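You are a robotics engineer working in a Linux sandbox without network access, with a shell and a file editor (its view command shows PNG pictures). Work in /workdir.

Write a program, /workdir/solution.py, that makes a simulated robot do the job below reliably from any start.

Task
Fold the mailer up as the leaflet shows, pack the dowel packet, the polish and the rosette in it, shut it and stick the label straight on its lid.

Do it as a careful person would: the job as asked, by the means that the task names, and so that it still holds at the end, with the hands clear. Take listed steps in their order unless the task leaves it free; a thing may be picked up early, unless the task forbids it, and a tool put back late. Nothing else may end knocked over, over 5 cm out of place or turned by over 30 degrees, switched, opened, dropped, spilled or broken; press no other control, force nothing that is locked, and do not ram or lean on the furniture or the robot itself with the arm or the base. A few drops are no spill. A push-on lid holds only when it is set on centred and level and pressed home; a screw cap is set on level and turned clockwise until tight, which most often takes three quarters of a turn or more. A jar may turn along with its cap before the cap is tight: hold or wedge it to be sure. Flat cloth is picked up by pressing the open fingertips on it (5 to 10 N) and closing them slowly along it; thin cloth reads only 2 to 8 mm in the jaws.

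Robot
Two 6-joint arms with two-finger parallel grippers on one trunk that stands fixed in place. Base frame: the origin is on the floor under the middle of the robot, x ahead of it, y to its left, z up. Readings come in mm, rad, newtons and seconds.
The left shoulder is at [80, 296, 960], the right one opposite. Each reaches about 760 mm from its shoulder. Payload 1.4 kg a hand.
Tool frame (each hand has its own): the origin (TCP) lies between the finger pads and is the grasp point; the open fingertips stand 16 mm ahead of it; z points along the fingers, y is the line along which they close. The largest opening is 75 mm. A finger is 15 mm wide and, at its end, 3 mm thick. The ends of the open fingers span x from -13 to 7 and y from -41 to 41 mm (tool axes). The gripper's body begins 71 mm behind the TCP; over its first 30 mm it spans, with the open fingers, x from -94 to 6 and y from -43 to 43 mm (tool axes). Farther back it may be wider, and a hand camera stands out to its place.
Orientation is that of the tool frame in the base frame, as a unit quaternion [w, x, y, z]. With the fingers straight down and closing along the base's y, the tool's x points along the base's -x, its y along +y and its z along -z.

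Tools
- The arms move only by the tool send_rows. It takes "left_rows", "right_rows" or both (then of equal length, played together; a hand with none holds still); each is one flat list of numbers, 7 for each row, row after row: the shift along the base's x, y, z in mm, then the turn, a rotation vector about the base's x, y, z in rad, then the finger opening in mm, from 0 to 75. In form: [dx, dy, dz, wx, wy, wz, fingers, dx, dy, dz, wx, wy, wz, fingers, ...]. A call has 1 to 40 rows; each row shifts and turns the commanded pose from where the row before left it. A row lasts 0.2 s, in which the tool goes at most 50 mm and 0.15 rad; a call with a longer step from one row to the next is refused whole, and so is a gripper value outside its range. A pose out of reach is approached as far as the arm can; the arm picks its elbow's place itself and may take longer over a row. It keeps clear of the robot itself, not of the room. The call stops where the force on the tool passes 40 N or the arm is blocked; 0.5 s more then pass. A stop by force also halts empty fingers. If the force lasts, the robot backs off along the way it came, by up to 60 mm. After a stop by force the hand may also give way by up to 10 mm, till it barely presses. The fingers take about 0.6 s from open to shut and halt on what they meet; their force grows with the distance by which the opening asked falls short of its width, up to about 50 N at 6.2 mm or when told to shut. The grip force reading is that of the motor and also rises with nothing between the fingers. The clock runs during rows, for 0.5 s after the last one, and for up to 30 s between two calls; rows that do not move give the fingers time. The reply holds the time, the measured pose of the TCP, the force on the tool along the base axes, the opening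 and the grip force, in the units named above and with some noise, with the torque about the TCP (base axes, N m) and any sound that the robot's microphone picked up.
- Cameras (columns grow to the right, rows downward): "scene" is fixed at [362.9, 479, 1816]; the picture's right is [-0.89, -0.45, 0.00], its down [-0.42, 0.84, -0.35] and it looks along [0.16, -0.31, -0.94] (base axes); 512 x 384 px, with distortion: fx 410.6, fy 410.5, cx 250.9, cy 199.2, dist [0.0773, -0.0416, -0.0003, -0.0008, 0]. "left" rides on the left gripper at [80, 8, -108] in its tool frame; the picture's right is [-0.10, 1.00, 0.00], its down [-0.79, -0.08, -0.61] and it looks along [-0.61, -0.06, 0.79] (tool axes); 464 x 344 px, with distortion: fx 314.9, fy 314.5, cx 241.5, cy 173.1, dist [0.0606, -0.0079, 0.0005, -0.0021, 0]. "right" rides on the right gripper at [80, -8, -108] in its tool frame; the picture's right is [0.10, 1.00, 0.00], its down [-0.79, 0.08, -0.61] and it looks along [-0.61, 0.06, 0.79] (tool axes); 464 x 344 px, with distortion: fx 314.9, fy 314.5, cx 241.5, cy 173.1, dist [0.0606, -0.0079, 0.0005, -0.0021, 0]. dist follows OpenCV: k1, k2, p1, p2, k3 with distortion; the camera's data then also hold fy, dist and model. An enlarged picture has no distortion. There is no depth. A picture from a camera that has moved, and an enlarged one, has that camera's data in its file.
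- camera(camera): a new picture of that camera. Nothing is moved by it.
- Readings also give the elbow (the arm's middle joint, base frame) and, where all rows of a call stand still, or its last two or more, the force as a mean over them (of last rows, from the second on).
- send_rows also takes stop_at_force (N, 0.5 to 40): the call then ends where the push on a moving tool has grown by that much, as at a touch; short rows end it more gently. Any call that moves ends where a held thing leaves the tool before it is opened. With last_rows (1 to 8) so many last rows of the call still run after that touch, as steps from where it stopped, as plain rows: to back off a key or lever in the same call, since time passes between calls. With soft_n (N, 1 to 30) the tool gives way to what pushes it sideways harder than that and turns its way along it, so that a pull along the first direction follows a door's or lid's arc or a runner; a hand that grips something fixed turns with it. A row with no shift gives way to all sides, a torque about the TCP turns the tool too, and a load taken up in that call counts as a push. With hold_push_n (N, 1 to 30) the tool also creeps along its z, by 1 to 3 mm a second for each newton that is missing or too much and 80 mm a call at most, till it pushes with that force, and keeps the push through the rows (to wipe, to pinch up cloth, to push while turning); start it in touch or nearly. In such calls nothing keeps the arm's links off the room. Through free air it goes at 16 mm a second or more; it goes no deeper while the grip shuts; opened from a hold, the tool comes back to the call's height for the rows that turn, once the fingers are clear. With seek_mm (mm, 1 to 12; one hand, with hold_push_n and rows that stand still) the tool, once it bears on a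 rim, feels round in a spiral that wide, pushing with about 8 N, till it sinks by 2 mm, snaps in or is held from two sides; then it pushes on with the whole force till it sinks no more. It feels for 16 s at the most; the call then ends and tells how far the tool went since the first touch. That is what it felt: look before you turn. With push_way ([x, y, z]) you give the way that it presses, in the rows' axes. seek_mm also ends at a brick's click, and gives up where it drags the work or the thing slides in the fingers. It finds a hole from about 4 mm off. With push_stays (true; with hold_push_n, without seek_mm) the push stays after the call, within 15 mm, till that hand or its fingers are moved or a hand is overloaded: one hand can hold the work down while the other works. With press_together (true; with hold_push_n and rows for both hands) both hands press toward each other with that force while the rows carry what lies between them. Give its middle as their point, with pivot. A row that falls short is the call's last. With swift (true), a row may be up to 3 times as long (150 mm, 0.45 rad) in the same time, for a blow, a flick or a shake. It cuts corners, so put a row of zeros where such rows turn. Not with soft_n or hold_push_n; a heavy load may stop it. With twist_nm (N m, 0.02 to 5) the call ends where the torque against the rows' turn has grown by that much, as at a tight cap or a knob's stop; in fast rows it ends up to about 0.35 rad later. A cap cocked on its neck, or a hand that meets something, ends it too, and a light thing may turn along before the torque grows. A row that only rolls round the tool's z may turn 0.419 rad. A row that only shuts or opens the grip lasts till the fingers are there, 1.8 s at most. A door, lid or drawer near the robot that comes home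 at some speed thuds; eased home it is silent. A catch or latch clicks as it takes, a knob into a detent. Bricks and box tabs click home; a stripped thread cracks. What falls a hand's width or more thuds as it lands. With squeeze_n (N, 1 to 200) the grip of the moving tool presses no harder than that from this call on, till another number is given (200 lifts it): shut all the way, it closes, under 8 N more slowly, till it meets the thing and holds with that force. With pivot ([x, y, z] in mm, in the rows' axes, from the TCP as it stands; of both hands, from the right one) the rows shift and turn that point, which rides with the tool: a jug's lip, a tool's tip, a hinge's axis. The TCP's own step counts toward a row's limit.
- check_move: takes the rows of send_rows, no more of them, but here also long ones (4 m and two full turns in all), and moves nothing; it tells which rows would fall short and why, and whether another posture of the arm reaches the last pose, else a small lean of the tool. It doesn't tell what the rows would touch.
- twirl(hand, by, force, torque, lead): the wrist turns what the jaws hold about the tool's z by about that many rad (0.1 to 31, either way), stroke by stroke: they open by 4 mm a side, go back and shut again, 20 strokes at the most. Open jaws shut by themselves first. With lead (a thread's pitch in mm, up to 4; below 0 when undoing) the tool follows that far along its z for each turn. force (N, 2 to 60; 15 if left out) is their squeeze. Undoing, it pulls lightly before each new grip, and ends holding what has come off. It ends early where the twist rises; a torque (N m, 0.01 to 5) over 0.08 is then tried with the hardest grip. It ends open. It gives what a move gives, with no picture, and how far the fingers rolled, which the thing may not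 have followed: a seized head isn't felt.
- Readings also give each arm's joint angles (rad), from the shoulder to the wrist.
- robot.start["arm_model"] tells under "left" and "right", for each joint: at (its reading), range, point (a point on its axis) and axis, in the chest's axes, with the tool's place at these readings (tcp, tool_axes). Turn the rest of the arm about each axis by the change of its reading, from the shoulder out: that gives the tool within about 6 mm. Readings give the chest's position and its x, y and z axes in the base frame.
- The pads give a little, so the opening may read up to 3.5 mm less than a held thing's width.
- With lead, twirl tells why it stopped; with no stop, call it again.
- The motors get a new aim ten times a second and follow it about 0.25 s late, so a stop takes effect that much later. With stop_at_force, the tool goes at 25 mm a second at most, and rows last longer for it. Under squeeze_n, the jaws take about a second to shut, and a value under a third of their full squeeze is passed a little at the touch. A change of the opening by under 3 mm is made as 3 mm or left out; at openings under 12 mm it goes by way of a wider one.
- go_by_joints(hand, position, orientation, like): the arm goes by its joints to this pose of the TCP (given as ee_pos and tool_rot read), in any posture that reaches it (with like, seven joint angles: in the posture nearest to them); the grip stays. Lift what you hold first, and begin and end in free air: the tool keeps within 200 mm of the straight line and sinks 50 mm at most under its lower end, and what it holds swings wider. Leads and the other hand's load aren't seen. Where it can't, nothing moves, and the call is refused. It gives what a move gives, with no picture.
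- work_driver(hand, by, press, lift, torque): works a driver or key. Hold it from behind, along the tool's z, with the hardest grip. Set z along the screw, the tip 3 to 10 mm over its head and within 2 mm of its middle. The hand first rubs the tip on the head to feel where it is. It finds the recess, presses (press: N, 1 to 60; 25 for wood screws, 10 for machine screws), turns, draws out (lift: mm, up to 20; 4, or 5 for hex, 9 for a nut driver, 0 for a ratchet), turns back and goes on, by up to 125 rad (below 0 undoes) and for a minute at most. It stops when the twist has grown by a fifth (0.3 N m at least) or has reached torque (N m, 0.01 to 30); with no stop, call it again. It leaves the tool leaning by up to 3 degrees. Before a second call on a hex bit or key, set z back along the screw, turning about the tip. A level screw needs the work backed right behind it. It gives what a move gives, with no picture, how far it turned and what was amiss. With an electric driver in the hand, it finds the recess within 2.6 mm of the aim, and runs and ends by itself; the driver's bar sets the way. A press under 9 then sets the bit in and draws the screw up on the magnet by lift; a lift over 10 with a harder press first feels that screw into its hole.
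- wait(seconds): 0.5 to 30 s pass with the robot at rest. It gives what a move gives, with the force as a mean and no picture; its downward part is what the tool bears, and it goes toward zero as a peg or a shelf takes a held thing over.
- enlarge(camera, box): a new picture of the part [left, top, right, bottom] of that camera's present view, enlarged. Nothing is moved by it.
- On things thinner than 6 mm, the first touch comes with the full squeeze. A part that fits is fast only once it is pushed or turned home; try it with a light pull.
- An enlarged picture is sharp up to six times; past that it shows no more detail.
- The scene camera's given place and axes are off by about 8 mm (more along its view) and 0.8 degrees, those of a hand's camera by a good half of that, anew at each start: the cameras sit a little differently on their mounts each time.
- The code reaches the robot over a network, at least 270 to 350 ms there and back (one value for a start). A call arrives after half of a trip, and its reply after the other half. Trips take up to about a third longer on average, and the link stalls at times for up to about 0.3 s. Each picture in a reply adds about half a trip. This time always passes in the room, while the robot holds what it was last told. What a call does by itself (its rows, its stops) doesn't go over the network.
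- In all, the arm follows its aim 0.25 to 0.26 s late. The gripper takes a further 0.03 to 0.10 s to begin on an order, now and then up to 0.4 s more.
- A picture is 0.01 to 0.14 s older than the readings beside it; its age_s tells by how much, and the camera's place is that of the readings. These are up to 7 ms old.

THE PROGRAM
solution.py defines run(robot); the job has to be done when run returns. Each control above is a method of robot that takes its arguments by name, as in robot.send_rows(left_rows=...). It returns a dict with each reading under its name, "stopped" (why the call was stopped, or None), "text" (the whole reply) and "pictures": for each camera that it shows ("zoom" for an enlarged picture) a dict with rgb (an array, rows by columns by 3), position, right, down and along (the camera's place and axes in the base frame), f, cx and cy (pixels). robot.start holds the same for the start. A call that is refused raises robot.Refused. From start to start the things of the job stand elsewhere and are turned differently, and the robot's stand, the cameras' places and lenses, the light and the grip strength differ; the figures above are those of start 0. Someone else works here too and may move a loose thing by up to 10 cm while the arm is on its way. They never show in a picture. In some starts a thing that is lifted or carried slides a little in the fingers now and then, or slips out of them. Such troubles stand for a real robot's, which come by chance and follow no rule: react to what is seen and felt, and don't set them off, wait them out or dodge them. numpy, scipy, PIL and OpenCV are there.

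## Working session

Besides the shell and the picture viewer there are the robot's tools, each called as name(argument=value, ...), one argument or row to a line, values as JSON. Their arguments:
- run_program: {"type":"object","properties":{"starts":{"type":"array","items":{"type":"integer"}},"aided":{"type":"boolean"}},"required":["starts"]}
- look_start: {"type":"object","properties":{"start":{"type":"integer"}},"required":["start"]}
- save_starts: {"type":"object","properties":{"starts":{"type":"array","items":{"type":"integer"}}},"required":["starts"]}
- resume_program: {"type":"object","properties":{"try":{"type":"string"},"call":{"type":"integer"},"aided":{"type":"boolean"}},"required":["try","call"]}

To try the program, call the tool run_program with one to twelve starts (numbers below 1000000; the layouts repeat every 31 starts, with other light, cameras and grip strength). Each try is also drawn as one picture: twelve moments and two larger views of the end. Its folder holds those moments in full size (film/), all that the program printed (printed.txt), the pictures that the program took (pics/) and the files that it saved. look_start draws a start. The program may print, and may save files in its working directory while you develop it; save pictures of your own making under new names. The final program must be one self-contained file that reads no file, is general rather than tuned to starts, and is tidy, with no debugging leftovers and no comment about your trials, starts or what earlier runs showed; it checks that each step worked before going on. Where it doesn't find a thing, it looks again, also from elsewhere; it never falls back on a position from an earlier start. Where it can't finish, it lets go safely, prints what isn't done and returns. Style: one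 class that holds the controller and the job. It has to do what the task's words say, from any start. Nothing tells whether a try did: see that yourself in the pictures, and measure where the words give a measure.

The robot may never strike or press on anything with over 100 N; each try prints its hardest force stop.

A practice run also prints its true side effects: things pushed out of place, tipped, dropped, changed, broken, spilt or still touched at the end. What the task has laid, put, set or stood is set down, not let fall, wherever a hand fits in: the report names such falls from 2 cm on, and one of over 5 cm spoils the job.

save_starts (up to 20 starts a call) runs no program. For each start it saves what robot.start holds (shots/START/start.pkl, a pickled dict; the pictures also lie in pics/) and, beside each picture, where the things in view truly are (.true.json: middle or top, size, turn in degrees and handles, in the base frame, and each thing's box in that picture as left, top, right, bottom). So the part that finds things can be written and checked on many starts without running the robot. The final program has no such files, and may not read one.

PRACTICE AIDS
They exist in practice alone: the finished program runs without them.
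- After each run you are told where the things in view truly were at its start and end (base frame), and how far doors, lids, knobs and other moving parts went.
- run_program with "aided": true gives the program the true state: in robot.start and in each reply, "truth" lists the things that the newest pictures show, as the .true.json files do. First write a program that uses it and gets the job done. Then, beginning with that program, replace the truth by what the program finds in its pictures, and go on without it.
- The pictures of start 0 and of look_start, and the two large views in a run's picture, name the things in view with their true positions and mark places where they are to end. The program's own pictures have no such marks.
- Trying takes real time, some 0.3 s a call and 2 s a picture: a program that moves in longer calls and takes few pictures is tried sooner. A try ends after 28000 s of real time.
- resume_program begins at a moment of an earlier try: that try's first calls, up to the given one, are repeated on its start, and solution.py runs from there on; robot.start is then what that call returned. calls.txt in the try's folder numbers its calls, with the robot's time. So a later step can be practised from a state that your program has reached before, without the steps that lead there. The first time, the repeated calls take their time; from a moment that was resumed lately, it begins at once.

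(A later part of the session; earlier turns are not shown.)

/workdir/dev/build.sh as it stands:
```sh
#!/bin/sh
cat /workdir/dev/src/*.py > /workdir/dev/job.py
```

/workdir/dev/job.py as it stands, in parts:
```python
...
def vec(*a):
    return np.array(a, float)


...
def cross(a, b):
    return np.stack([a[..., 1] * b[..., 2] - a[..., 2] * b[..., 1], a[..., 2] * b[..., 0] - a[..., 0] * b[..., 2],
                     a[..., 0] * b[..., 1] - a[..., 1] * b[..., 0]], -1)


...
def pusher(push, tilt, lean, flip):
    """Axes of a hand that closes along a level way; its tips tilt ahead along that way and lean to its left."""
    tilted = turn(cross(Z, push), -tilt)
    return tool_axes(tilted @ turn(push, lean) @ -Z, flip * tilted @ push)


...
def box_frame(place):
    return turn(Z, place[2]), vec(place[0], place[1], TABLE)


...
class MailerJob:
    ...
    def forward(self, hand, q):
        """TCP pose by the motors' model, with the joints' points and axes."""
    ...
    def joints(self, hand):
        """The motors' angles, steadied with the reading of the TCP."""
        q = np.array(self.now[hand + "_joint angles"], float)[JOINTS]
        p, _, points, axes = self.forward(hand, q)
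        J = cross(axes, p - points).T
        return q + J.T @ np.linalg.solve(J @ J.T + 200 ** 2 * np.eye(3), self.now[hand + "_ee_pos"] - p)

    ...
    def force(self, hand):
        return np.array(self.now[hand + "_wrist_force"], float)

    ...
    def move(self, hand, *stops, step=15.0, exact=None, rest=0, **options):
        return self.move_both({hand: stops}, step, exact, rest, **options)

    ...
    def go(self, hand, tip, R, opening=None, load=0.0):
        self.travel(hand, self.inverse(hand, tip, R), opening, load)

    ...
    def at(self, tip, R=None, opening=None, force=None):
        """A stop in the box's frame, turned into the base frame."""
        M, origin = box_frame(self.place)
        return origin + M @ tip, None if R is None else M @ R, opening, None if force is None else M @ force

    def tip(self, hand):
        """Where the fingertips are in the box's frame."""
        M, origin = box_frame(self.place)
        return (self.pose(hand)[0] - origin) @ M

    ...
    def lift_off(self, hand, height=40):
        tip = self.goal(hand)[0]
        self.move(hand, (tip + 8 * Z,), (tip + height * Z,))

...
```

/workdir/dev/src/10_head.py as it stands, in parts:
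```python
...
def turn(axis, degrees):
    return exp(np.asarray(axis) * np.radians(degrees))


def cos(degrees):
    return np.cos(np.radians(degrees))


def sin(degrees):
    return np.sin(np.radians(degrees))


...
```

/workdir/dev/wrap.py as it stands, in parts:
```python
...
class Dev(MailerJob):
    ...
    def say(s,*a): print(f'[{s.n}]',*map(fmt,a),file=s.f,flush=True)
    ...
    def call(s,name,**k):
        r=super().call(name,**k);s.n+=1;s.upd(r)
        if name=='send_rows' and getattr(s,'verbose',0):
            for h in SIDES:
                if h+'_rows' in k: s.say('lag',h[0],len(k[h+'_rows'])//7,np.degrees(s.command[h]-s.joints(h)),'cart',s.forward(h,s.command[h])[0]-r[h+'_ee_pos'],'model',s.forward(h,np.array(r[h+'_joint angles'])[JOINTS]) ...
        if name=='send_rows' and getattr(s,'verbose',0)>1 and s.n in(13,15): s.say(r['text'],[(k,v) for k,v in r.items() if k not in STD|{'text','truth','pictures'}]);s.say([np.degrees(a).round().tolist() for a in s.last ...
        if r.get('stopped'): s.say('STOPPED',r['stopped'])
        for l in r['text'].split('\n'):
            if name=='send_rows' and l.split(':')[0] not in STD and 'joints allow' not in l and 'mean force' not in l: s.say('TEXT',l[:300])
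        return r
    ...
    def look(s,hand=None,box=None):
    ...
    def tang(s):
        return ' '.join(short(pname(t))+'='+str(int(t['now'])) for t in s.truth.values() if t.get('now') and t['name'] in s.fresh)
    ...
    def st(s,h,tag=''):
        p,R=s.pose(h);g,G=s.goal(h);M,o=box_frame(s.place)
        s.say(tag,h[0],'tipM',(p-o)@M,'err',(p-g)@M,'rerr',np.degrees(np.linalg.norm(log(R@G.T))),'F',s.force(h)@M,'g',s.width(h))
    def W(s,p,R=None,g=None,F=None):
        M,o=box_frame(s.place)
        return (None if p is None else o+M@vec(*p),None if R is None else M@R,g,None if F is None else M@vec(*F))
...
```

```bash
cd /workdir/dev; python3 - <<'E'
p='wrap.py';s=open(p).read()
s=s.replace("    def W(s,","""    def tq(s,h,tag=''):
        q=s.joints(h);p,R,pts,ax=s.forward(h,q);J=np.vstack([cross(ax,p-pts).T/1000,ax.T]);t=-J.T@np.r_[s.force(h),s.now[h+'_moment']];lag=s.command[h]-q
        s.say(tag,h[0],'lag',np.degrees(lag),'tq',np.round(t,2).tolist(),'K',(t/lag).round().tolist(),'F',s.force(h))
    def W(s,""")
open(p,'w').write(s)
E
cat > /workdir/solution.py <<'E'
import sys; sys.path.insert(0,'/workdir/dev')
from wrap import *
def run(robot):
    b=Dev(robot,('026',55));h='left';M=box_frame(b.place)[0];b.tq('right')
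    p=vec(-25,-135,0)
    for tilt,lean in((0,0),(30,0),(0,30)):
        b.go(h,*b.at(p+40*Z,pusher(Y,tilt,lean,-1),0)[:3]);b.move(h,b.at(p),step=5)
        for F in [(0,0,-10),(0,0,-25),(0,5,-25),(0,10,-25),(0,15,-25),(0,20,-25),(0,0,-25),(0,-10,-25),(0,-20,-25),(0,0,-25),(10,0,-25),(20,0,-25),(0,0,-25)]:
            b.move(h,b.at(p,force=vec(*F)),rest=2);b.tq(h,(F,(b.force(h)@M).round(1).tolist(),(b.tip(h)-p).round().tolist()))
        b.lift_off(h)
E
```

```text
(no output)
```

resume_program(
  try="026_start20",
  call=55,
  aided=true,
)

```text
start 20: the program crashed; ended at 216 s after 34 calls; force stops 5, the hardest at 50 N; side effects: none; picture: runs/029_start20/film.png
truly, at the start (base frame, mm): mailer middle [453.0, 93.0, 741.0], turned -108.0 degrees; dowel packet middle [427.0, -198.0, 750.0], turned 113.0 degrees; mailer inside top [456.0, 92.0, 743.0], turned -108.0 degrees; polish middle [323.0, -365.0, 749.0], turned -75.0 degrees; rosette middle [418.0, -281.0, 749.0], turned 3.0 degrees; label middle [587.0, -159.0, 815.0], turned -59.0 degrees; mailer right front ear middle [346.0, 10.0, 741.0], turned to -0.0 degrees (shut 90.0, open 0.0); mailer front wall middle [378.0, 117.0, 741.0], turned to 0.0 degrees (shut 90.0, open 0.0); mailer right outer wall middle [416.0, -21.0, 741.0], turned to -0.0 degrees (shut 90.0, open 0.0); mailer right wall top middle [407.0, -49.0, 741.0], turned to -0.0 degrees (shut 90.0, open 0.0); mailer right inner wall middle [398.0, -77.0, 741.0], turned to 0.0 degrees (shut 90.0, open 0.0); mailer left front ear middle [413.0, 224.0, 741.0], turned to -0.0 degrees (shut 90.0, open 0.0); mailer right back ear middle [492.0, -37.0, 741.0], turned to 0.0 degrees (shut 90.0, open 0.0);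 mailer back wall middle [527.0, 70.0, 741.0], turned to -0.0 degrees (shut 90.0, open 0.0); mailer left outer wall middle [489.0, 208.0, 741.0], turned to -0.0 degrees (shut 90.0, open 0.0); label feeder middle [624.0, -137.0, 777.0], turned -59.0 degrees
truly, at the end (base frame, mm): mailer middle [452.0, 94.0, 742.0], turned -108.0 degrees; dowel packet middle [427.0, -198.0, 750.0], turned 113.0 degrees; mailer inside top [456.0, 92.0, 743.0], turned -108.0 degrees; mailer right back ear middle [491.0, -37.0, 742.0], turned to 0.0 degrees (shut 90.0, open 0.0); mailer back wall middle [527.0, 70.0, 742.0], turned to 0.0 degrees (shut 90.0, open 0.0); mailer right outer wall middle [416.0, -21.0, 742.0], turned to 0.0 degrees (shut 90.0, open 0.0); mailer right wall top middle [407.0, -49.0, 742.0], turned to -0.0 degrees (shut 90.0, open 0.0); mailer right lid wing middle [569.0, -50.0, 742.0], turned to 0.0 degrees (shut 90.0, open 0.0); mailer right inner wall middle [398.0, -77.0, 742.0], turned to -0.0 degrees (shut 90.0, open 0.0); mailer right front ear middle [345.0, 10.0, 742.0], turned to 0.0 degrees (shut 90.0, open 0.0); mailer lid middle [599.0, 47.0, 742.0], turned to -0.0 degrees (shut 90.0, open 0.0); mailer front wall middle [378.0, 117.0, 742.0], turned to -0.0 degrees (shut 90.0, open 0.0); mailer left back ear middle [559.0, 177.0, 742.0], turned to -0.0 degrees (shut 90.0, open 0.0); mailer left outer wall middle [489.0, 208.0, 742.0], turned to 0.0 degrees (shut 90.0, open 0.0); mailer left front ear middle [413.0, 224.0, 742.0], turned to 0.0 degrees (shut 90.0, open 0.0); mailer tuck flap middle [669.0, 25.0, 741.0], turned to -0.0 degrees (shut 90.0, open 0.0)
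truly, parts that move: mailer right front ear turns from 90 (shut) to 0 (open) degrees: -0 at the start, -0 to -0 on the way, 0 at the end; mailer front wall turns from 90 (shut) to 0 (open) degrees: 0 at the start, 0 to 0 on the way, -0 at the end; mailer right outer wall turns from 90 (shut) to 0 (open) degrees: -0 at the start, -0 to -0 on the way, 0 at the end; mailer right wall top turns from 90 (shut) to 0 (open) degrees: -0 at the start, -0 to -0 on the way, -0 at the end; mailer right inner wall turns from 90 (shut) to 0 (open) degrees: 0 at the start, 0 to 0 on the way, -0 at the end; mailer left front ear turns from 90 (shut) to 0 (open) degrees: -0 at the start, -0 to -0 on the way, 0 at the end; mailer right back ear turns from 90 (shut) to 0 (open) degrees: 0 at the start, 0 to 0 on the way, 0 at the end; mailer back wall turns from 90 (shut) to 0 (open) degrees: -0 at the start, -0 to -0 on the way, 0 at the end
/workdir/dev/wrap.py:62: RuntimeWarning: divide by zero encountered in divide
  s.say(tag,h[0],'lag',np.degrees(lag),'tq',np.round(t,2).tolist(),'K',(t/lag).round().tolist(),'F',s.force(h))
Traceback (most recent call last):
  File "solution.py", line 7, in run
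    b.go(h,*b.at(p+40*Z,pusher(Y,tilt,lean,-1),0)[:3]);b.move(h,b.at(p),step=5)
    ~~~~^^^^^^^^^^^^^^^^^^^^^^^^^^^^^^^^^^^^^^^^^^^^^^
  File "/workdir/dev/job.py", line 566, in go
    self.travel(hand, self.inverse(hand, tip, R), opening, load)
    ~~~~~~~~~~~^^^^^^^^^^^^^^^^^^^^^^^^^^^^^^^^^^^^^^^^^^^^^^^^^
  File "/workdir/dev/job.py", line 551, in travel
    raise Failure(f"the {hand} arm met something on its way")
job.Failure: the left arm met something on its way
```

```bash
cd /workdir; cat runs/029_start20/log.txt | sed 's/ F \[.*//; s/\.0\b//g; s/, / /g'| cut -c1-200
```

```text
[55]  r lag [1.1 8.9 3.5 0.4 8.6 -2] tq [2.5 11.54 6.19 0.61 1.59 -0.46] K [130 74 100 89 11 13]
[58] ((0 0 -10) [-1.5 0.4 14.1] [-4 -6 -3]) l lag [0.3 3.1 1.6 -0.3 1.1 0.2] tq [0.47 4.01 2.27 -0.03 0.23 -0.01] K [97 75 83 7 12 -2]
[59] ((0 0 -25) [-2.8 0.5 27] [-3 -10 -6]) l lag [0.4 5.8 2.9 -0.5 2.3 0.3] tq [0.81 7.6 4.19 -0.12 0.49 0.07] K [126 76 83 14 12 15]
[60] ((0 5 -25) [-1.3 -2.4 25.1] [-3 -5 -3]) l lag [0.2 5.1 1.6 -2.7 2.6 1] tq [0.26 6.57 2.74 -0.74 0.71 0.18] K [94 73 97 16 15 10]
[61] ((0 10 -25) [-0.5 -5.3 19] [-3 -4 -3]) l lag [0.1 3.6 -0.2 -6.3 2.8 1.4] tq [-0.07 4.2 0.45 -1.55 0.55 0.28] K [-28 68 -126 14 11 12]
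[62] ((0 15 -25) [0.2 -7.6 13.8] [-3 -2 -2]) l lag [-0.1 2.6 -1.4 -8.6 2.9 1.6] tq [-0.35 2.29 -1.3 -2.04 0.53 0.33] K [221 51 53 14 11 12]
[63] ((0 20 -25) [0.8 -8.5 8.2] [-3 -1 -2]) l lag [-0.3 1.4 -2.3 -11.2 2.9 1.9] tq [-0.54 0.51 -2.52 -2.22 0.41 0.33] K [110 21 64 11 8 10]
[64] ((0 0 -25) [-2.1 1.3 26.5] [-3 -8 -4]) l lag [0.5 5.2 4.1 -1.9 2.5 0.3] tq [0.67 7.64 4.41 -0.03 0.56 0.02] K [80 83 62 1 13 4]
[65] ((0 -10 -25) [-4.3 4 32.3] [-4 -14 -7]) l lag [1.1 7.1 5.8 4.2 2.3 -0.8] tq [1.39 9.73 6.37 0.61 0.44 -0.09] K [71 79 63 8 11 6]
[66] STOPPED stopped in row 4 (left hand): the force on the tool passed its limit at 43 N (the readings are from after the stop); the commanded pose is now the measured one
[66] TEXT stops so far: 1 the hardest at 43 N
[66] TEXT stopped in row 4 (left hand): the force on the tool passed its limit at 43 N (the readings are from after the stop); the commanded pose is now the measured one
[66] ((0 -20 -25) [-0.4 0.1 3.1] [-2 -9 -2]) l lag [0 0 0 0 0 0] tq [0.2 0.9 0.53 0.03 0.04 -0.07] K [inf inf inf inf inf -inf]
[67] TEXT stops so far: 1 the hardest at 43 N
[67] ((0 0 -25) [-4.1 -0.7 29] [-3 -10 -6]) l lag [0.6 5 2.2 -1 2 0.9] tq [1.18 7.95 3.83 -0.6 0.4 0.11] K [108 92 99 34 12 7]
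[68] TEXT stops so far: 1 the hardest at 43 N
[68] ((10 0 -25) [-9.4 0.1 33.1] [-1 -13 -7]) l lag [2.4 4.8 3.8 -2.5 -1.7 0.4] tq [2.82 9.17 4.69 -0.53 -0.38 0.01] K [67 108 70 12 13 2]
[69] TEXT stops so far: 1 the hardest at 43 N
[69] ((20 0 -25) [-14.6 0.5 33.7] [0 -14 -6]) l lag [3.8 5.1 3.7 -2.5 -5.2 0.2] tq [4.43 9.38 4.91 -0.46 -0.97 -0.07] K [66 105 77 11 11 -21]
[70] TEXT stops so far: 1 the hardest at 43 N
[70] ((0 0 -25) [-2.3 0.8 31.1] [-2 -13 -7]) l lag [0.4 5.1 3.4 -1.8 2.3 0.5] tq [0.69 8.78 4.75 -0.26 0.76 0.07] K [106 99 81 8 19 8]
[71] TEXT stops so far: 1 the hardest at 43 N
[72] TEXT stops so far: 1 the hardest at 43 N
[74] TEXT stops so far: 1 the hardest at 43 N
[75] TEXT stops so far: 1 the hardest at 43 N
[75] ((0 0 -10) [-4 -14 30.2] [-3 -9 -2]) l lag [0.4 3.5 0.6 3.4 1.4 -0.6] tq [0.65 5.07 -1.23 0.44 0.49 -0.03] K [88 82 -118 7 20 3]
[76] TEXT stops so far: 1 the hardest at 43 N
[76] ((0 0 -25) [-4 -11.8 33.8] [-4 -13 -5]) l lag [0.6 5.1 0.8 10.3 2 -0.9] tq [0.72 6.45 0.17 1.6 0.58 -0.2] K [65 73 12 9 17 13]
[77] TEXT stops so far: 1 the hardest at 43 N
[77] ((0 5 -25) [-3.5 -14.3 32.6] [-3 -13 -6]) l lag [0.2 4.4 -0.8 8.6 2.3 -0.8] tq [0.48 5.58 -1.19 0.91 0.63 -0.07] K [143 73 90 6 16 5]
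[78] STOPPED stopped in row 3 (left hand): the force on the tool passed its limit at 41 N (the readings are from after the stop); the commanded pose is now the measured one
[78] TEXT stops so far: 2 the hardest at 43 N
[78] TEXT stopped in row 3 (left hand): the force on the tool passed its limit at 41 N (the readings are from after the stop); the commanded pose is now the measured one
[78] ((0 10 -25) [-1.9 -6.2 12.5] [-2 -7 -0]) l lag [0 0 0 0 0 0] tq [0.38 1.99 -0.73 0.12 0.16 -0.05] K [inf inf -inf inf inf -inf]
[79] STOPPED stopped in row 3 (left hand): the force on the tool passed its limit at 45 N (the readings are from after the stop); the commanded pose is now the measured one
[79] TEXT stops so far: 3 the hardest at 45 N
[79] TEXT stopped in row 3 (left hand): the force on the tool passed its limit at 45 N (the readings are from after the stop); the commanded pose is now the measured one
[79] ((0 15 -25) [-0.4 -5.2 9.1] [-2 -7 1]) l lag [0 0 0 0 0 0] tq [-0.1 1.34 -0.8 -0.02 0.32 0.04] K [-inf inf -inf -inf inf inf]
[80] STOPPED stopped in row 3 (left hand): the force on the tool passed its limit at 50 N (the readings are from after the stop); the commanded pose is now the measured one
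[80] TEXT stops so far: 4 the hardest at 50 N
[80] TEXT stopped in row 3 (left hand): the force on the tool passed its limit at 50 N (the readings are from after the stop); the commanded pose is now the measured one
[80] ((0 20 -25) [0.2 -3.9 6.3] [-2 -7 1]) l lag [0 0 0 0 0 0] tq [-0.23 0.86 -0.7 -0.11 0.34 0.04] K [-inf inf -inf -inf inf inf]
[81] STOPPED stopped in row 5 (left hand): the force on the tool passed its limit at 44 N (the readings are from after the stop); the commanded pose is now the measured one
[81] TEXT stops so far: 5 the hardest at 50 N
[81] TEXT stopped in row 5 (left hand): the force on the tool passed its limit at 44 N (the readings are from after the stop); the commanded pose is now the measured one
[81] ((0 0 -25) [-1.4 -5.9 12.9] [-2 -7 1]) l lag [0 0 0 0 0 0] tq [0.24 2.21 -0.5 0.33 0.27 -0.06] K [inf inf -inf inf inf -inf]
[82] TEXT left hand out of reach approached as far as the arm can: row 3 (row 3: the arm would meet the robot's body; short by 20 mm and 0.052 rad)
[82] TEXT stops so far: 5 the hardest at 50 N
[82] ((0 -10 -25) [-5.5 -8.8 31.9] [-5 -14 -6]) l lag [0 0 0 0 0 0] tq [1.18 6.55 0.92 2.4 0.32 -0.26] K [inf inf inf inf inf -inf]
[83] TEXT left hand out of reach approached as far as the arm can: row 1 (row 1: the arm would meet the robot's body; short by 38 mm and 0.122 rad)
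[83] TEXT stops so far: 5 the hardest at 50 N
[83] ((0 -20 -25) [-6.4 -8.4 31.3] [-5 -15 -7]) l lag [0 0 0 0 0 0] tq [1.51 6.47 0.96 2.45 0.09 -0.33] K [inf inf inf inf inf -inf]
[84] TEXT left hand out of reach approached as far as the arm can: row 1 (row 1: the arm would meet the robot's body; short by 32 mm and 0.105 rad)
[84] TEXT stops so far: 5 the hardest at 50 N
[84] ((0 0 -25) [-6.6 -8.7 32.1] [-5 -15 -7]) l lag [0 0 0 0 0 0] tq [1.59 6.57 0.9 2.45 0.08 -0.36] K [inf inf inf inf inf -inf]
[85] TEXT left hand out of reach approached as far as the arm can: row 1 (row 1: the arm would meet the robot's body; short by 34 mm and 0.105 rad)
[85] TEXT stops so far: 5 the hardest at 50 N
[85] ((10 0 -25) [-6.5 -8 30.9] [-5 -15 -7]) l lag [0 0 0 0 0 0] tq [1.58 6.44 1.08 2.46 0.04 -0.34] K [inf inf inf inf inf -inf]
[86] TEXT left hand out of reach approached as far as the arm can: row 1 (row 1: the arm would meet the robot's body; short by 35 mm and 0.122 rad)
[86] TEXT stops so far: 5 the hardest at 50 N
[86] ((20 0 -25) [-6.1 -7.7 31.4] [-5 -15 -7]) l lag [0 0 0 0 0 0] tq [1.46 6.63 1.27 2.58 0.11 -0.35] K [inf inf inf inf inf -inf]
[87] TEXT left hand out of reach approached as far as the arm can: row 1 (row 1: the arm would meet the robot's body; short by 31 mm and 0.105 rad)
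[87] TEXT stops so far: 5 the hardest at 50 N
[87] ((0 0 -25) [-6.6 -7.7 31.8] [-5 -15 -7]) l lag [0 0 0 0 0 0] tq [1.62 6.77 1.38 2.68 0.07 -0.38] K [inf inf inf inf inf -inf]
[88] TEXT left hand out of reach approached as far as the arm can: row 1 (row 1: the arm would meet the robot's body; short by 6 mm and 0.017 rad)
[88] TEXT stops so far: 5 the hardest at 50 N
[89] TEXT left hand out of reach approached as far as the arm can: row 17 (row 17: joint 6 at its end (1 is at the shoulder); short by 9 mm and 0.07 rad)
[89] TEXT stops so far: 5 the hardest at 50 N
```

```bash
cd /workdir/dev; sed -i 's/STIFFNESS = .*/STIFFNESS = np.array([80e3, 80e3, 80e3, 11e3, 11e3, 11e3])/' src/10_head.py; sh build.sh; sed -i "s/and 'mean force' not in l/and 'mean force' not in l and 'stops so far' not in l and 'stopped in' not in l/" wrap.py
cat > /workdir/solution.py <<'E'
import sys; sys.path.insert(0,'/workdir/dev')
from wrap import *
def run(robot):
    b=Dev(robot,('026',55));name='front wall';h='left';M=box_frame(b.place)[0]
    b.move('right',b.at(vec(50,35,3),force=-25*Z),rest=1);b.st('right')
    edge=vec(-25,-103.8,0)
    b.go(h,*b.at(edge-7*Y+40*Z,pusher(Y,5,0,-1),0)[:3])
    for tilt,F,op,step in [(0,10,0,4),(8,10,0,4),(-8,10,0,4),(0,10,50,4),(0,7,0,4),(0,13,0,4)]:
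        R=pusher(Y,tilt,0,-1);fw=turn(X,tilt)@Y
        off=fw*op/2+(0 if op>0 else -3)*Y   # centre relative to the working face
        def P(y,z,**k): return b.at(edge+off+vec(0,y,z),**k)
        b.move(h,P(-5,22,R=R,opening=abs(op)),exact=1);b.move(h,P(-5,8),step=4,exact=.8)
        for z in (3,1,-.5,-2,-3.5,-5,-7):
            b.move(h,P(-5,z),step=3,rest=1)
            if b.force(h)[2]>3.: break
        z=(b.tip(h)-off)[2];b.say('---',tilt,F,op,'z',z,b.force(h)[2])
        b.move(h,P(-5,z),P(0,z),step=3);b.say('at',b.tip(h)-off-edge,b.force(h)@M)
        b.move(h,*[P(0,z,force=F*u*Y-3*Z) for u in(.1,.3,.5,.7,.9,1)],rest=2);b.say('pre',b.tip(h)-off-edge,b.force(h)@M)
        for a in (0,8,16,24,32):
            b.move(h,P(52*(1-cos(a)),z+52*sin(a),force=F*vec(0,cos(a),-sin(a))+2.5*vec(0,sin(a),cos(a))),step=step,rest=1);t=b.tip(h)-off-edge;b.say('lift',a,t,b.force(h)@M)
            if t[1]>25: break
            if t[2]>1.5: b.look(h);b.say(b.tang(),b.truth['mailer inside']['top'],b.truth['mailer inside']['yaw'])
        b.move(h,P(3,z+20),P(-8,z+14),P(-8,35),step=8);b.look(h);b.say('rest',b.tang())
        if b.truth['mailer front wall']['now']>1:
            b.move(h,b.at(edge+vec(0,12,35),pusher(Y,0,0,-1),0),b.at(edge+vec(0,12,3)),b.at(edge+vec(0,12,3),force=-6*Z),b.at(edge+vec(0,12,30)),b.at(edge+vec(0,-8,35)),step=8);b.look(h);b.say('flat',b.tang())
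E
```

```text
(no output)
```

resume_program(
  try="026_start20",
  call=55,
  aided=true,
)

```text
start 20: the program ran to its end; ended at 343 s after 107 calls; force stops 0; side effects: sp mailer is still touched; picture: runs/030_start20/film.png
truly, at the start (base frame, mm): mailer middle [453.0, 93.0, 741.0], turned -108.0 degrees; dowel packet middle [427.0, -198.0, 750.0], turned 113.0 degrees; mailer inside top [456.0, 92.0, 743.0], turned -108.0 degrees; polish middle [323.0, -365.0, 749.0], turned -75.0 degrees; rosette middle [418.0, -281.0, 749.0], turned 3.0 degrees; label middle [587.0, -159.0, 815.0], turned -59.0 degrees; mailer right front ear middle [346.0, 10.0, 741.0], turned to -0.0 degrees (shut 90.0, open 0.0); mailer front wall middle [378.0, 117.0, 741.0], turned to 0.0 degrees (shut 90.0, open 0.0); mailer right outer wall middle [416.0, -21.0, 741.0], turned to -0.0 degrees (shut 90.0, open 0.0); mailer right wall top middle [407.0, -49.0, 741.0], turned to -0.0 degrees (shut 90.0, open 0.0); mailer right inner wall middle [398.0, -77.0, 741.0], turned to 0.0 degrees (shut 90.0, open 0.0); mailer left front ear middle [413.0, 224.0, 741.0], turned to -0.0 degrees (shut 90.0, open 0.0); mailer right back ear middle [492.0, -37.0, 741.0], turned to 0.0 degrees (shut 90.0, open 0.0); mailer back wall middle [527.0, 70.0, 741.0], turned to -0.0 degrees (shut 90.0, open 0.0); mailer left outer wall middle [489.0, 208.0, 741.0], turned to -0.0 degrees (shut 90.0, open 0.0); label feeder middle [624.0, -137.0, 777.0], turned -59.0 degrees
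truly, at the end (base frame, mm): mailer middle [493.0, 112.0, 742.0], turned -118.0 degrees; dowel packet middle [427.0, -198.0, 750.0], turned 113.0 degrees; mailer inside top [497.0, 110.0, 743.0], turned -118.0 degrees; label middle [587.0, -159.0, 815.0], turned -59.0 degrees; mailer right outer wall middle [437.0, 6.0, 742.0], turned to 0.0 degrees (shut 90.0, open 0.0); mailer right back ear middle [509.0, -23.0, 742.0], turned to 0.1 degrees (shut 90.0, open 0.0); mailer right wall top middle [423.0, -21.0, 742.0], turned to -0.0 degrees (shut 90.0, open 0.0); mailer front wall middle [424.0, 148.0, 742.0], turned to -0.0 degrees (shut 90.0, open 0.0); mailer right inner wall middle [410.0, -46.0, 742.0], turned to -0.0 degrees (shut 90.0, open 0.0); mailer right front ear middle [373.0, 48.0, 742.0], turned to 0.0 degrees (shut 90.0, open 0.0); mailer back wall middle [562.0, 76.0, 742.0], turned to 0.1 degrees (shut 90.0, open 0.0); mailer right lid wing middle [583.0, -50.0, 742.0], turned to 0.2 degrees (shut 90.0, open 0.0); mailer lid middle [630.0, 40.0, 742.0], turned to -0.0 degrees (shut 90.0, open 0.0); mailer left front ear middle [478.0, 247.0, 742.0], turned to 0.0 degrees (shut 90.0, open 0.0); mailer left back ear middle [613.0, 176.0, 742.0], turned to 0.0 degrees (shut 90.0, open 0.0); mailer left outer wall middle [549.0, 218.0, 742.0], turned to 0.0 degrees (shut 90.0, open 0.0)
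truly, parts that move: mailer right front ear turns from 90 (shut) to 0 (open) degrees: -0 at the start, -0 to -0 on the way, 0 at the end; mailer front wall turns from 90 (shut) to 0 (open) degrees: 0 at the start, 0 to 1.8 on the way, -0 at the end; mailer right outer wall turns from 90 (shut) to 0 (open) degrees: -0 at the start, -0 to 0.1 on the way, 0 at the end; mailer right wall top turns from 90 (shut) to 0 (open) degrees: -0 at the start, -0 to -0 on the way, -0 at the end; mailer right inner wall turns from 90 (shut) to 0 (open) degrees: 0 at the start, 0 to 0 on the way, -0 at the end; mailer left front ear turns from 90 (shut) to 0 (open) degrees: -0 at the start, -0 to -0 on the way, 0 at the end; mailer right back ear turns from 90 (shut) to 0 (open) degrees: 0 at the start, 0 to 0.1 on the way, 0.1 at the end; mailer back wall turns from 90 (shut) to 0 (open) degrees: -0 at the start, -0 to 0.5 on the way, 0.1 at the end
```

```bash
cd /workdir; cat runs/030_start20/log.txt | sed 's/\.0\b//g; s/, / /g'| cut -c1-170
```

```text
[56]  r tipM [52.9 33.3 -6.2] err [2.9 -1.7 -9.2] rerr 4 F [-0.6 1.5 25.2] g 0
[69] --- 0 10 0 z -0.9 4.3
[70] at [1.1 0.3 0.8] [0.5 -1.5 0.7]
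[71] STOPPED stopped in row 9 (left hand): the arm was blocked (hand on something outside); the commanded pose is now the measured one
[71] pre [-0.8 2.7 -0.5] [0.7 -0.9 -0.6]
[72] STOPPED stopped in row 5 (left hand): the arm was blocked (hand on something outside); the commanded pose is now the measured one
[72] lift 0 [-8.6 11.5 1.8] [0.3 -0.6 -0.5]
[73] fw=0 row=0 rbe=0 bw=0 [467 93 743] -110
[74] lift 8 [0.8 97 46.9] [-0.3 1.4 -0.4]
[76] rest fw=0 rbe=0
[87] --- 8 10 0 z -0.6 3.9
[88] at [-0.3 -4.9 -0.7] [-0.6 -3.3 3]
[89] pre [-7 81.2 31.8] [-0.4 -0.8 -1.2]
[90] lift 0 [-4.9 95.6 47.7] [0.4 -0.9 -0.5]
[92] rest fw=0 rbe=0
[104] --- -8 10 0 z -0.2 4.5
[105] at [-0.2 1.1 0.3] [-0.5 -1.1 0.7]
[106] pre [-6.2 31.9 0.1] [-1.3 -6.9 -0.1]
[107] lift 0 [-8.4 34 3] [-3.6 -7.1 -2.2]
[109] rest fw=1 rbe=0 bw=0 rw=0
[111] flat fw=1 rbe=0 bw=0 rw=0
[121] --- 0 10 50 z 2.7 4.7
[122] at [0.5 -2.9 2.6] [1.2 -2.2 2.5]
[123] pre [-3.2 82.4 24.3] [0.1 0.7 -1.6]
[124] lift 0 [-3.2 92.1 40.7] [-0.1 -0.3 -0.3]
[126] rest rbe=0 bw=0 rw=0
[140] --- 0 7 0 z -0.7 5.8
[141] at [0.5 2.1 0.7] [0.4 -1.3 0.1]
[142] pre [-1.5 57.9 11.2] [0.2 -1 -0.9]
[143] lift 0 [1.4 70.2 25.1] [0.2 -0.3 -0.7]
[145] rest rbe=0 bw=0 rw=0
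[157] --- 0 13 0 z -0.8 4.5
[158] at [0.3 -0.4 0.1] [0.3 -1.1 1.1]
[159] pre [-2.1 114.2 39] [0.4 1.2 -1.5]
[160] lift 0 [-2.9 120.9 51.6] [0.2 0.5 -0.9]
[162] rest rbe=0 bw=0 rw=0
```

```bash
cd /workdir; ls dev dev/src; wc -l dev/src/* dev/wrap.py; cat dev/build.sh; cat dev/src/10_head.py
```

```text
dev:
__pycache__
base.py
build.sh
cal1.py
cal2.py
cal3.py
cal4.py
dev.py
job.py
lag.py
lib.py
mont.py
rect.py
src
tip.py
vis.py
wrap.py

dev/src:
10_head.py
20_arm.py
30_vision.py
50_plan.py
60_fold.py
  251 dev/src/10_head.py
  321 dev/src/20_arm.py
  231 dev/src/30_vision.py
   97 dev/src/50_plan.py
   33 dev/src/60_fold.py
   77 dev/wrap.py
 1010 total
#!/bin/sh
cat /workdir/dev/src/*.py > /workdir/dev/job.py
"""Fold a mailer from its flat blank, pack three things in it, shut it and label it.

Units are mm, N and degrees; joint angles are in rad. Poses are those of the true fingertips. The box's own frame
has its origin under the middle of the base, x to the right of the box, y toward the lid and z up.
"""
from itertools import product

import cv2
import numpy as np
from scipy.ndimage import map_coordinates
from scipy.optimize import least_squares
from scipy.spatial import cKDTree
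from scipy.spatial.distance import cdist
from scipy.spatial.transform import Rotation

TABLE = 740.0
CARD = 3.0
X, Y, Z = np.eye(3)
MIDDLE = np.array([450.0, 150.0, TABLE])

SIDES = {"left": -1, "right": 1}
OTHER = {"left": "right", "right": "left"}
JOINTS = [0, 1, 3, 4, 5, 6]
TIP = np.array([-1.0, 0.0, 16.0])
DOWN = np.diag([-1.0, 1.0, -1.0])
FRICTION = np.radians([0.33, 1.2, 0.9, 0.85, 0.75, 0.7])
DEADBAND = np.radians([0.05, 0.05, 0.07, 0.1, 0.1, 0.3])
PLAY = np.radians([0.2, 0.08, 0.05, 0.06, 0.1, 0.09])
STIFFNESS = np.array([80e3, 80e3, 80e3, 11e3, 11e3, 11e3])
# Spread of an arm's errors: joint zeros, foot shift and tilt, camera shift and turn, sag, link lengths.
ARM_ERRORS = np.r_[0.015, 0.03, 0.03, 0.04, 0.04, 0.05, [10.0] * 3, 0.006, 0.012, 0.005, [4.5] * 3, [0.007] * 3,
                   0.002, 0.002, 0.01, [3.0] * 4]
ARM_USUAL = np.r_[np.zeros(10), -0.022, np.zeros(10), -5, 0, -2, -3]

# Balls that cover a hand, from the fingertips back: x, y, z from the tips, the finger they ride on, radius.
HAND = np.array([(x, s * y, z, s, r) for x, y, z, r in
                 [(0, 1, -5, 6), (-1, 2, -17, 7), (-13, 2, -20, 7), (-4, 5, -38, 10), (-24, 5, -40, 10),
                  (-7, 9, -60, 13), (-30, 9, -60, 13), (-50, 9, -66, 13),
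                  (-10, 12, -80, 15), (-44, 12, -80, 15), (-78, 12, -82, 15)] for s in (-1, 1)]
                + [(x, y, -101, 0, 17) for x in (-9, -44, -78) for y in (-40, -14, 14, 40)]
                + [(-44, 0, -140, 0, 36), (-44, 0, -182, 0, 38), (8, 0, -135, 0, 14), (35, 0, -133, 0, 13),
                   (58, 0, -130, 0, 13), (84, 0, -127, 0, 26)], float)
# Balls along the links: link, part of its length, radius.
ARM = [(2, 0.5, 40), (1, 1.0, 42), (1, 0.8, 38), (1, 0.6, 40), (1, 0.4, 44), (1, 0.2, 50), (1, 0.0, 52), (0, 0.6, 45)]
RADII = np.r_[HAND[:, 4], [r for _, _, r in ARM]]
# How much nearer each ball may come to the card and the table while the fingers work on them.
TOUCH = np.r_[[60] * 6, [16] * 16, np.zeros(len(RADII) - 22)]

# The blank's right half: parent, a point on the hinge, the way out from the hinge, outline.
HALF_BLANK = {
    "base": (None, (0, 0), (0, 1), [(0, -51.6), (93.2, -51.6), (93.2, 51.6), (0, 51.6)]),
    "front wall": ("base", (0, -51.6), (0, -1),
                   [(0, -93), (5.2, -94.4), (9.1, -98.2), (10.5, -103.8), (89.7, -103.8), (89.7, -51.6), (0, -51.6)]),
    "back wall": ("base", (0, 51.6), (0, 1), [(0, 51.6), (89.7, 51.6), (89.7, 104.6), (0, 104.6)]),
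    "lid": ("back wall", (0, 104.6), (0, 1), [(0, 104.6), (81.5, 104.6), (81.5, 204), (0, 204)]),
    "tuck": ("lid", (0, 204), (0, 1),
             [(0, 204), (77, 204), (77, 229.5), (75.6, 237), (70.7, 245.3), (63, 250.2), (55, 251.7), (0, 251.7)]),
    "front ear": ("front wall", (89.7, -72), (1, 0),
                  [(89.7, -101.8), (111, -100.4), (135.5, -85.8), (135.5, -58.3), (131.5, -54), (89.7, -54)]),
    "back ear": ("back wall", (89.7, 72), (1, 0),
                 [(89.7, 54.7), (131.5, 54.7), (135.7, 58.5), (135.7, 86), (111, 100.6), (89.7, 102.3)]),
    "wing": ("lid", (81.5, 162), (1, 0), [(81.5, 107), (88.5, 108.3), (96.5, 112), (104.5, 118.5), (112, 127.5),
                                          (125.4, 149.5), (125.4, 182.5), (81.5, 197.5)]),
    "outer wall": ("base", (93.2, 0), (1, 0),
                   [(93.2, -51.6), (100, -52.6), (146.2, -52.6), (146.2, 52.4), (100, 52.4), (93.2, 51.6)]),
    "wall top": ("outer wall", (146.2, 0), (1, 0), [(146.2, -48.8), (153.15, -48.4), (153.15, 48.4), (146.2, 48.8)]),
    "inner wall": ("wall top", (153.15, 0), (1, 0), [(153.15, -48.4), (202, -45.7), (202, -9), (204.4, -8),
                                                     (204.4, 8), (202, 9), (202, 45.7), (153.15, 48.4)]),
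}
SLOT = (83.6, 88.0, 10.7)


def vec(*a):
    return np.array(a, float)


def unit(v):
    return v / np.linalg.norm(v, axis=-1, keepdims=True)


def exp(v):
    return cv2.Rodrigues(np.asarray(v, float))[0]


def log(R):
    w = 0.5 * vec(R[2, 1] - R[1, 2], R[0, 2] - R[2, 0], R[1, 0] - R[0, 1])
    s, c = np.linalg.norm(w), 0.5 * (np.trace(R) - 1)
    if s < 1e-4:
        return w if c > 0 else cv2.Rodrigues(R)[0].ravel()
    return w * np.arctan2(s, c) / s


def turn(axis, degrees):
    return exp(np.asarray(axis) * np.radians(degrees))


def cos(degrees):
    return np.cos(np.radians(degrees))


def sin(degrees):
    return np.sin(np.radians(degrees))


def heading(v):
    return np.degrees(np.arctan2(v[1], v[0]))


def wrap(degrees, period=360):
    return (degrees + period / 2) % period - period / 2


def cross(a, b):
    return np.stack([a[..., 1] * b[..., 2] - a[..., 2] * b[..., 1], a[..., 2] * b[..., 0] - a[..., 0] * b[..., 2],
                     a[..., 0] * b[..., 1] - a[..., 1] * b[..., 0]], -1)


def dot(a, b):
    return (a * b).sum(-1)


def tool_axes(along, across):
    """Axes of a hand whose fingers point one way and close as nearly as they can along another."""
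    z = unit(np.asarray(along, float))
    y = unit(across - z * (z @ across))
    return np.array([cross(y, z), y, z]).T


def pusher(push, tilt, lean, flip):
    """Axes of a hand that closes along a level way; its tips tilt ahead along that way and lean to its left."""
    tilted = turn(cross(Z, push), -tilt)
    return tool_axes(tilted @ turn(push, lean) @ -Z, flip * tilted @ push)


def camera_axes(pic):
    u, _, vt = np.linalg.svd(np.array([pic["right"], pic["down"], pic["along"]], float).T)
    return u @ vt


def pixel(d, pic):
    """Pixels of points given in the camera's own axes."""
    z = np.maximum(d[..., 2], 1.0)
    x, y = d[..., 0] / z, d[..., 1] / z
    k = pic.get("dist", np.zeros(5))
    r2 = np.minimum(x * x + y * y, 2.0)
    m = 1 + k[0] * r2 + k[1] * r2 * r2
    return np.stack([pic["f"] * (x * m + 2 * k[2] * x * y + k[3] * (r2 + 2 * x * x)) + pic["cx"],
                     pic.get("fy", pic["f"]) * (y * m + k[2] * (r2 + 2 * y * y) + 2 * k[3] * x * y) + pic["cy"]], -1)


def project(points, pic):
    return pixel((points - pic["at"]) @ pic["R"], pic)


def rays(uv, pic):
    """Unit rays through pixels, in the base frame."""
    d = np.zeros(np.shape(uv)[:-1] + (3,)) + Z
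    for _ in range(4):
        d[..., :2] += (uv - pixel(d, pic)) / pic["f"]
    return unit(d) @ pic["R"].T


def sample(image, uv, outside=0.0):
    return map_coordinates(image, np.moveaxis(uv[..., ::-1], -1, 0), order=1, cval=outside)


def chroma(rgb):
    """How much redder than blue each pixel is, whatever its brightness."""
    f = cv2.GaussianBlur(rgb.astype(np.float32), (0, 0), 0.8)
    return (f[..., 0] - f[..., 2]) / (f.sum(2) + 20)


def disc(radius):
    return cv2.getStructuringElement(cv2.MORPH_ELLIPSE, (2 * radius + 1,) * 2)


def blank_panels():
    """Each panel's hinge, its map (4 pixels a mm), and points over its face and along its rim."""
    panels = {}
    for part, (parent, hinge, way, outline) in HALF_BLANK.items():
        outline = np.array(outline, float)
        if way[0] == 0:
            layouts = [(part, parent, 1, np.r_[outline, outline[::-1] * [-1, 1]])]
        else:
            layouts = [(f"{side} {part}", parent if parent in panels else f"{side} {parent}", s, outline[::s] * [s, 1])
                       for side, s in SIDES.items()]
        for name, mother, s, polygon in layouts:
            polygon = polygon[(polygon[:, 0] != 0) | (part == "front wall") & (polygon[:, 1] < -60)]
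            loops = [polygon] + [vec((a, -SLOT[2]), (a, SLOT[2]), (b, SLOT[2]), (b, -SLOT[2]))
                                 for a, b in (SLOT[:2], (-SLOT[1], -SLOT[0])) if part == "base"]
            rim, normals = [], []
            for loop in loops:
                for a, b in zip(loop, np.roll(loop, -1, 0)):
                    length = np.linalg.norm(b - a)
                    count = int((length - 1) / 4)
                    for u in (np.arange(count) + 0.5) / max(count, 1):
                        rim.append([*(a + (b - a) * (1.5 + u * (length - 3)) / length), CARD / 2])
                        normals.append([(b - a)[1] / length, (a - b)[0] / length, 0])
            corner = polygon.min(0) - 1
            image = np.zeros((4 * (np.ptp(polygon, axis=0) + 2)).astype(int)[::-1], np.uint8)
            cv2.fillPoly(image, [np.round(4 * (loop - corner)).astype(np.int32) for loop in loops], 1)
            face = np.argwhere(image[14::28, 14::28])[:, ::-1] * 7 + 3.5 + corner
            out = vec(s * way[0], way[1], 0)
            panels[name] = dict(parent=mother, hinge=vec(s * hinge[0], hinge[1], CARD / 2), out=out, axis=cross(out, Z),
                                corner=corner, map=image, rim=np.array(rim), normals=np.array(normals),
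                                points=np.r_[rim, np.c_[face, np.full(len(face), CARD / 2)]],
                                chain=[name] + (panels[mother]["chain"] if mother else []))
            panels[name]["length"] = np.percentile((panels[name]["rim"] - panels[name]["hinge"]) @ out, 90)
    return panels


PANELS = blank_panels()
NAMES = list(PANELS)


def panel_frames(angles):
    """For each panel, the turn and shift that take it from the flat blank to its folded place."""
    frames = {"base": (np.eye(3), np.zeros(3))}
    for name in NAMES[1:]:
        panel = PANELS[name]
        R, t = frames[panel["parent"]]
        folded = R @ turn(panel["axis"], angles[name])
        frames[name] = folded, t + (R - folded) @ panel["hinge"]
    return frames


def card_points(angles):
    return np.concatenate([PANELS[name]["points"] @ R.T + t for name, (R, t) in panel_frames(angles).items()])


def cast(origin, directions, frames):
    """The panel that each ray meets first (-1 for none), and how far off."""
    first, distance = np.full(len(directions), -1), np.full(len(directions), 1e5)
    for index, (name, (R, t)) in enumerate(frames.items()):
        panel, o, d = PANELS[name], (origin - t) @ R, directions @ R
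        far = ((CARD if o[2] > CARD / 2 else 0) - o[2]) / np.where(d[:, 2] == 0, 1e-9, d[:, 2])
        size = np.array(panel["map"].shape[::-1])
        u, v = np.clip(4 * (o[:2] + far[:, None] * d[:, :2] - panel["corner"]) + 0.5, 0, size - 1).astype(int).T
        hit = (panel["map"][v, u] > 0) & (far > 0) & (far < distance)
        first[hit], distance[hit] = index, far[hit]
    return first, distance


def box_frame(place):
    return turn(Z, place[2]), vec(place[0], place[1], TABLE)


class Failure(Exception):
    """A step that could not be done."""
```

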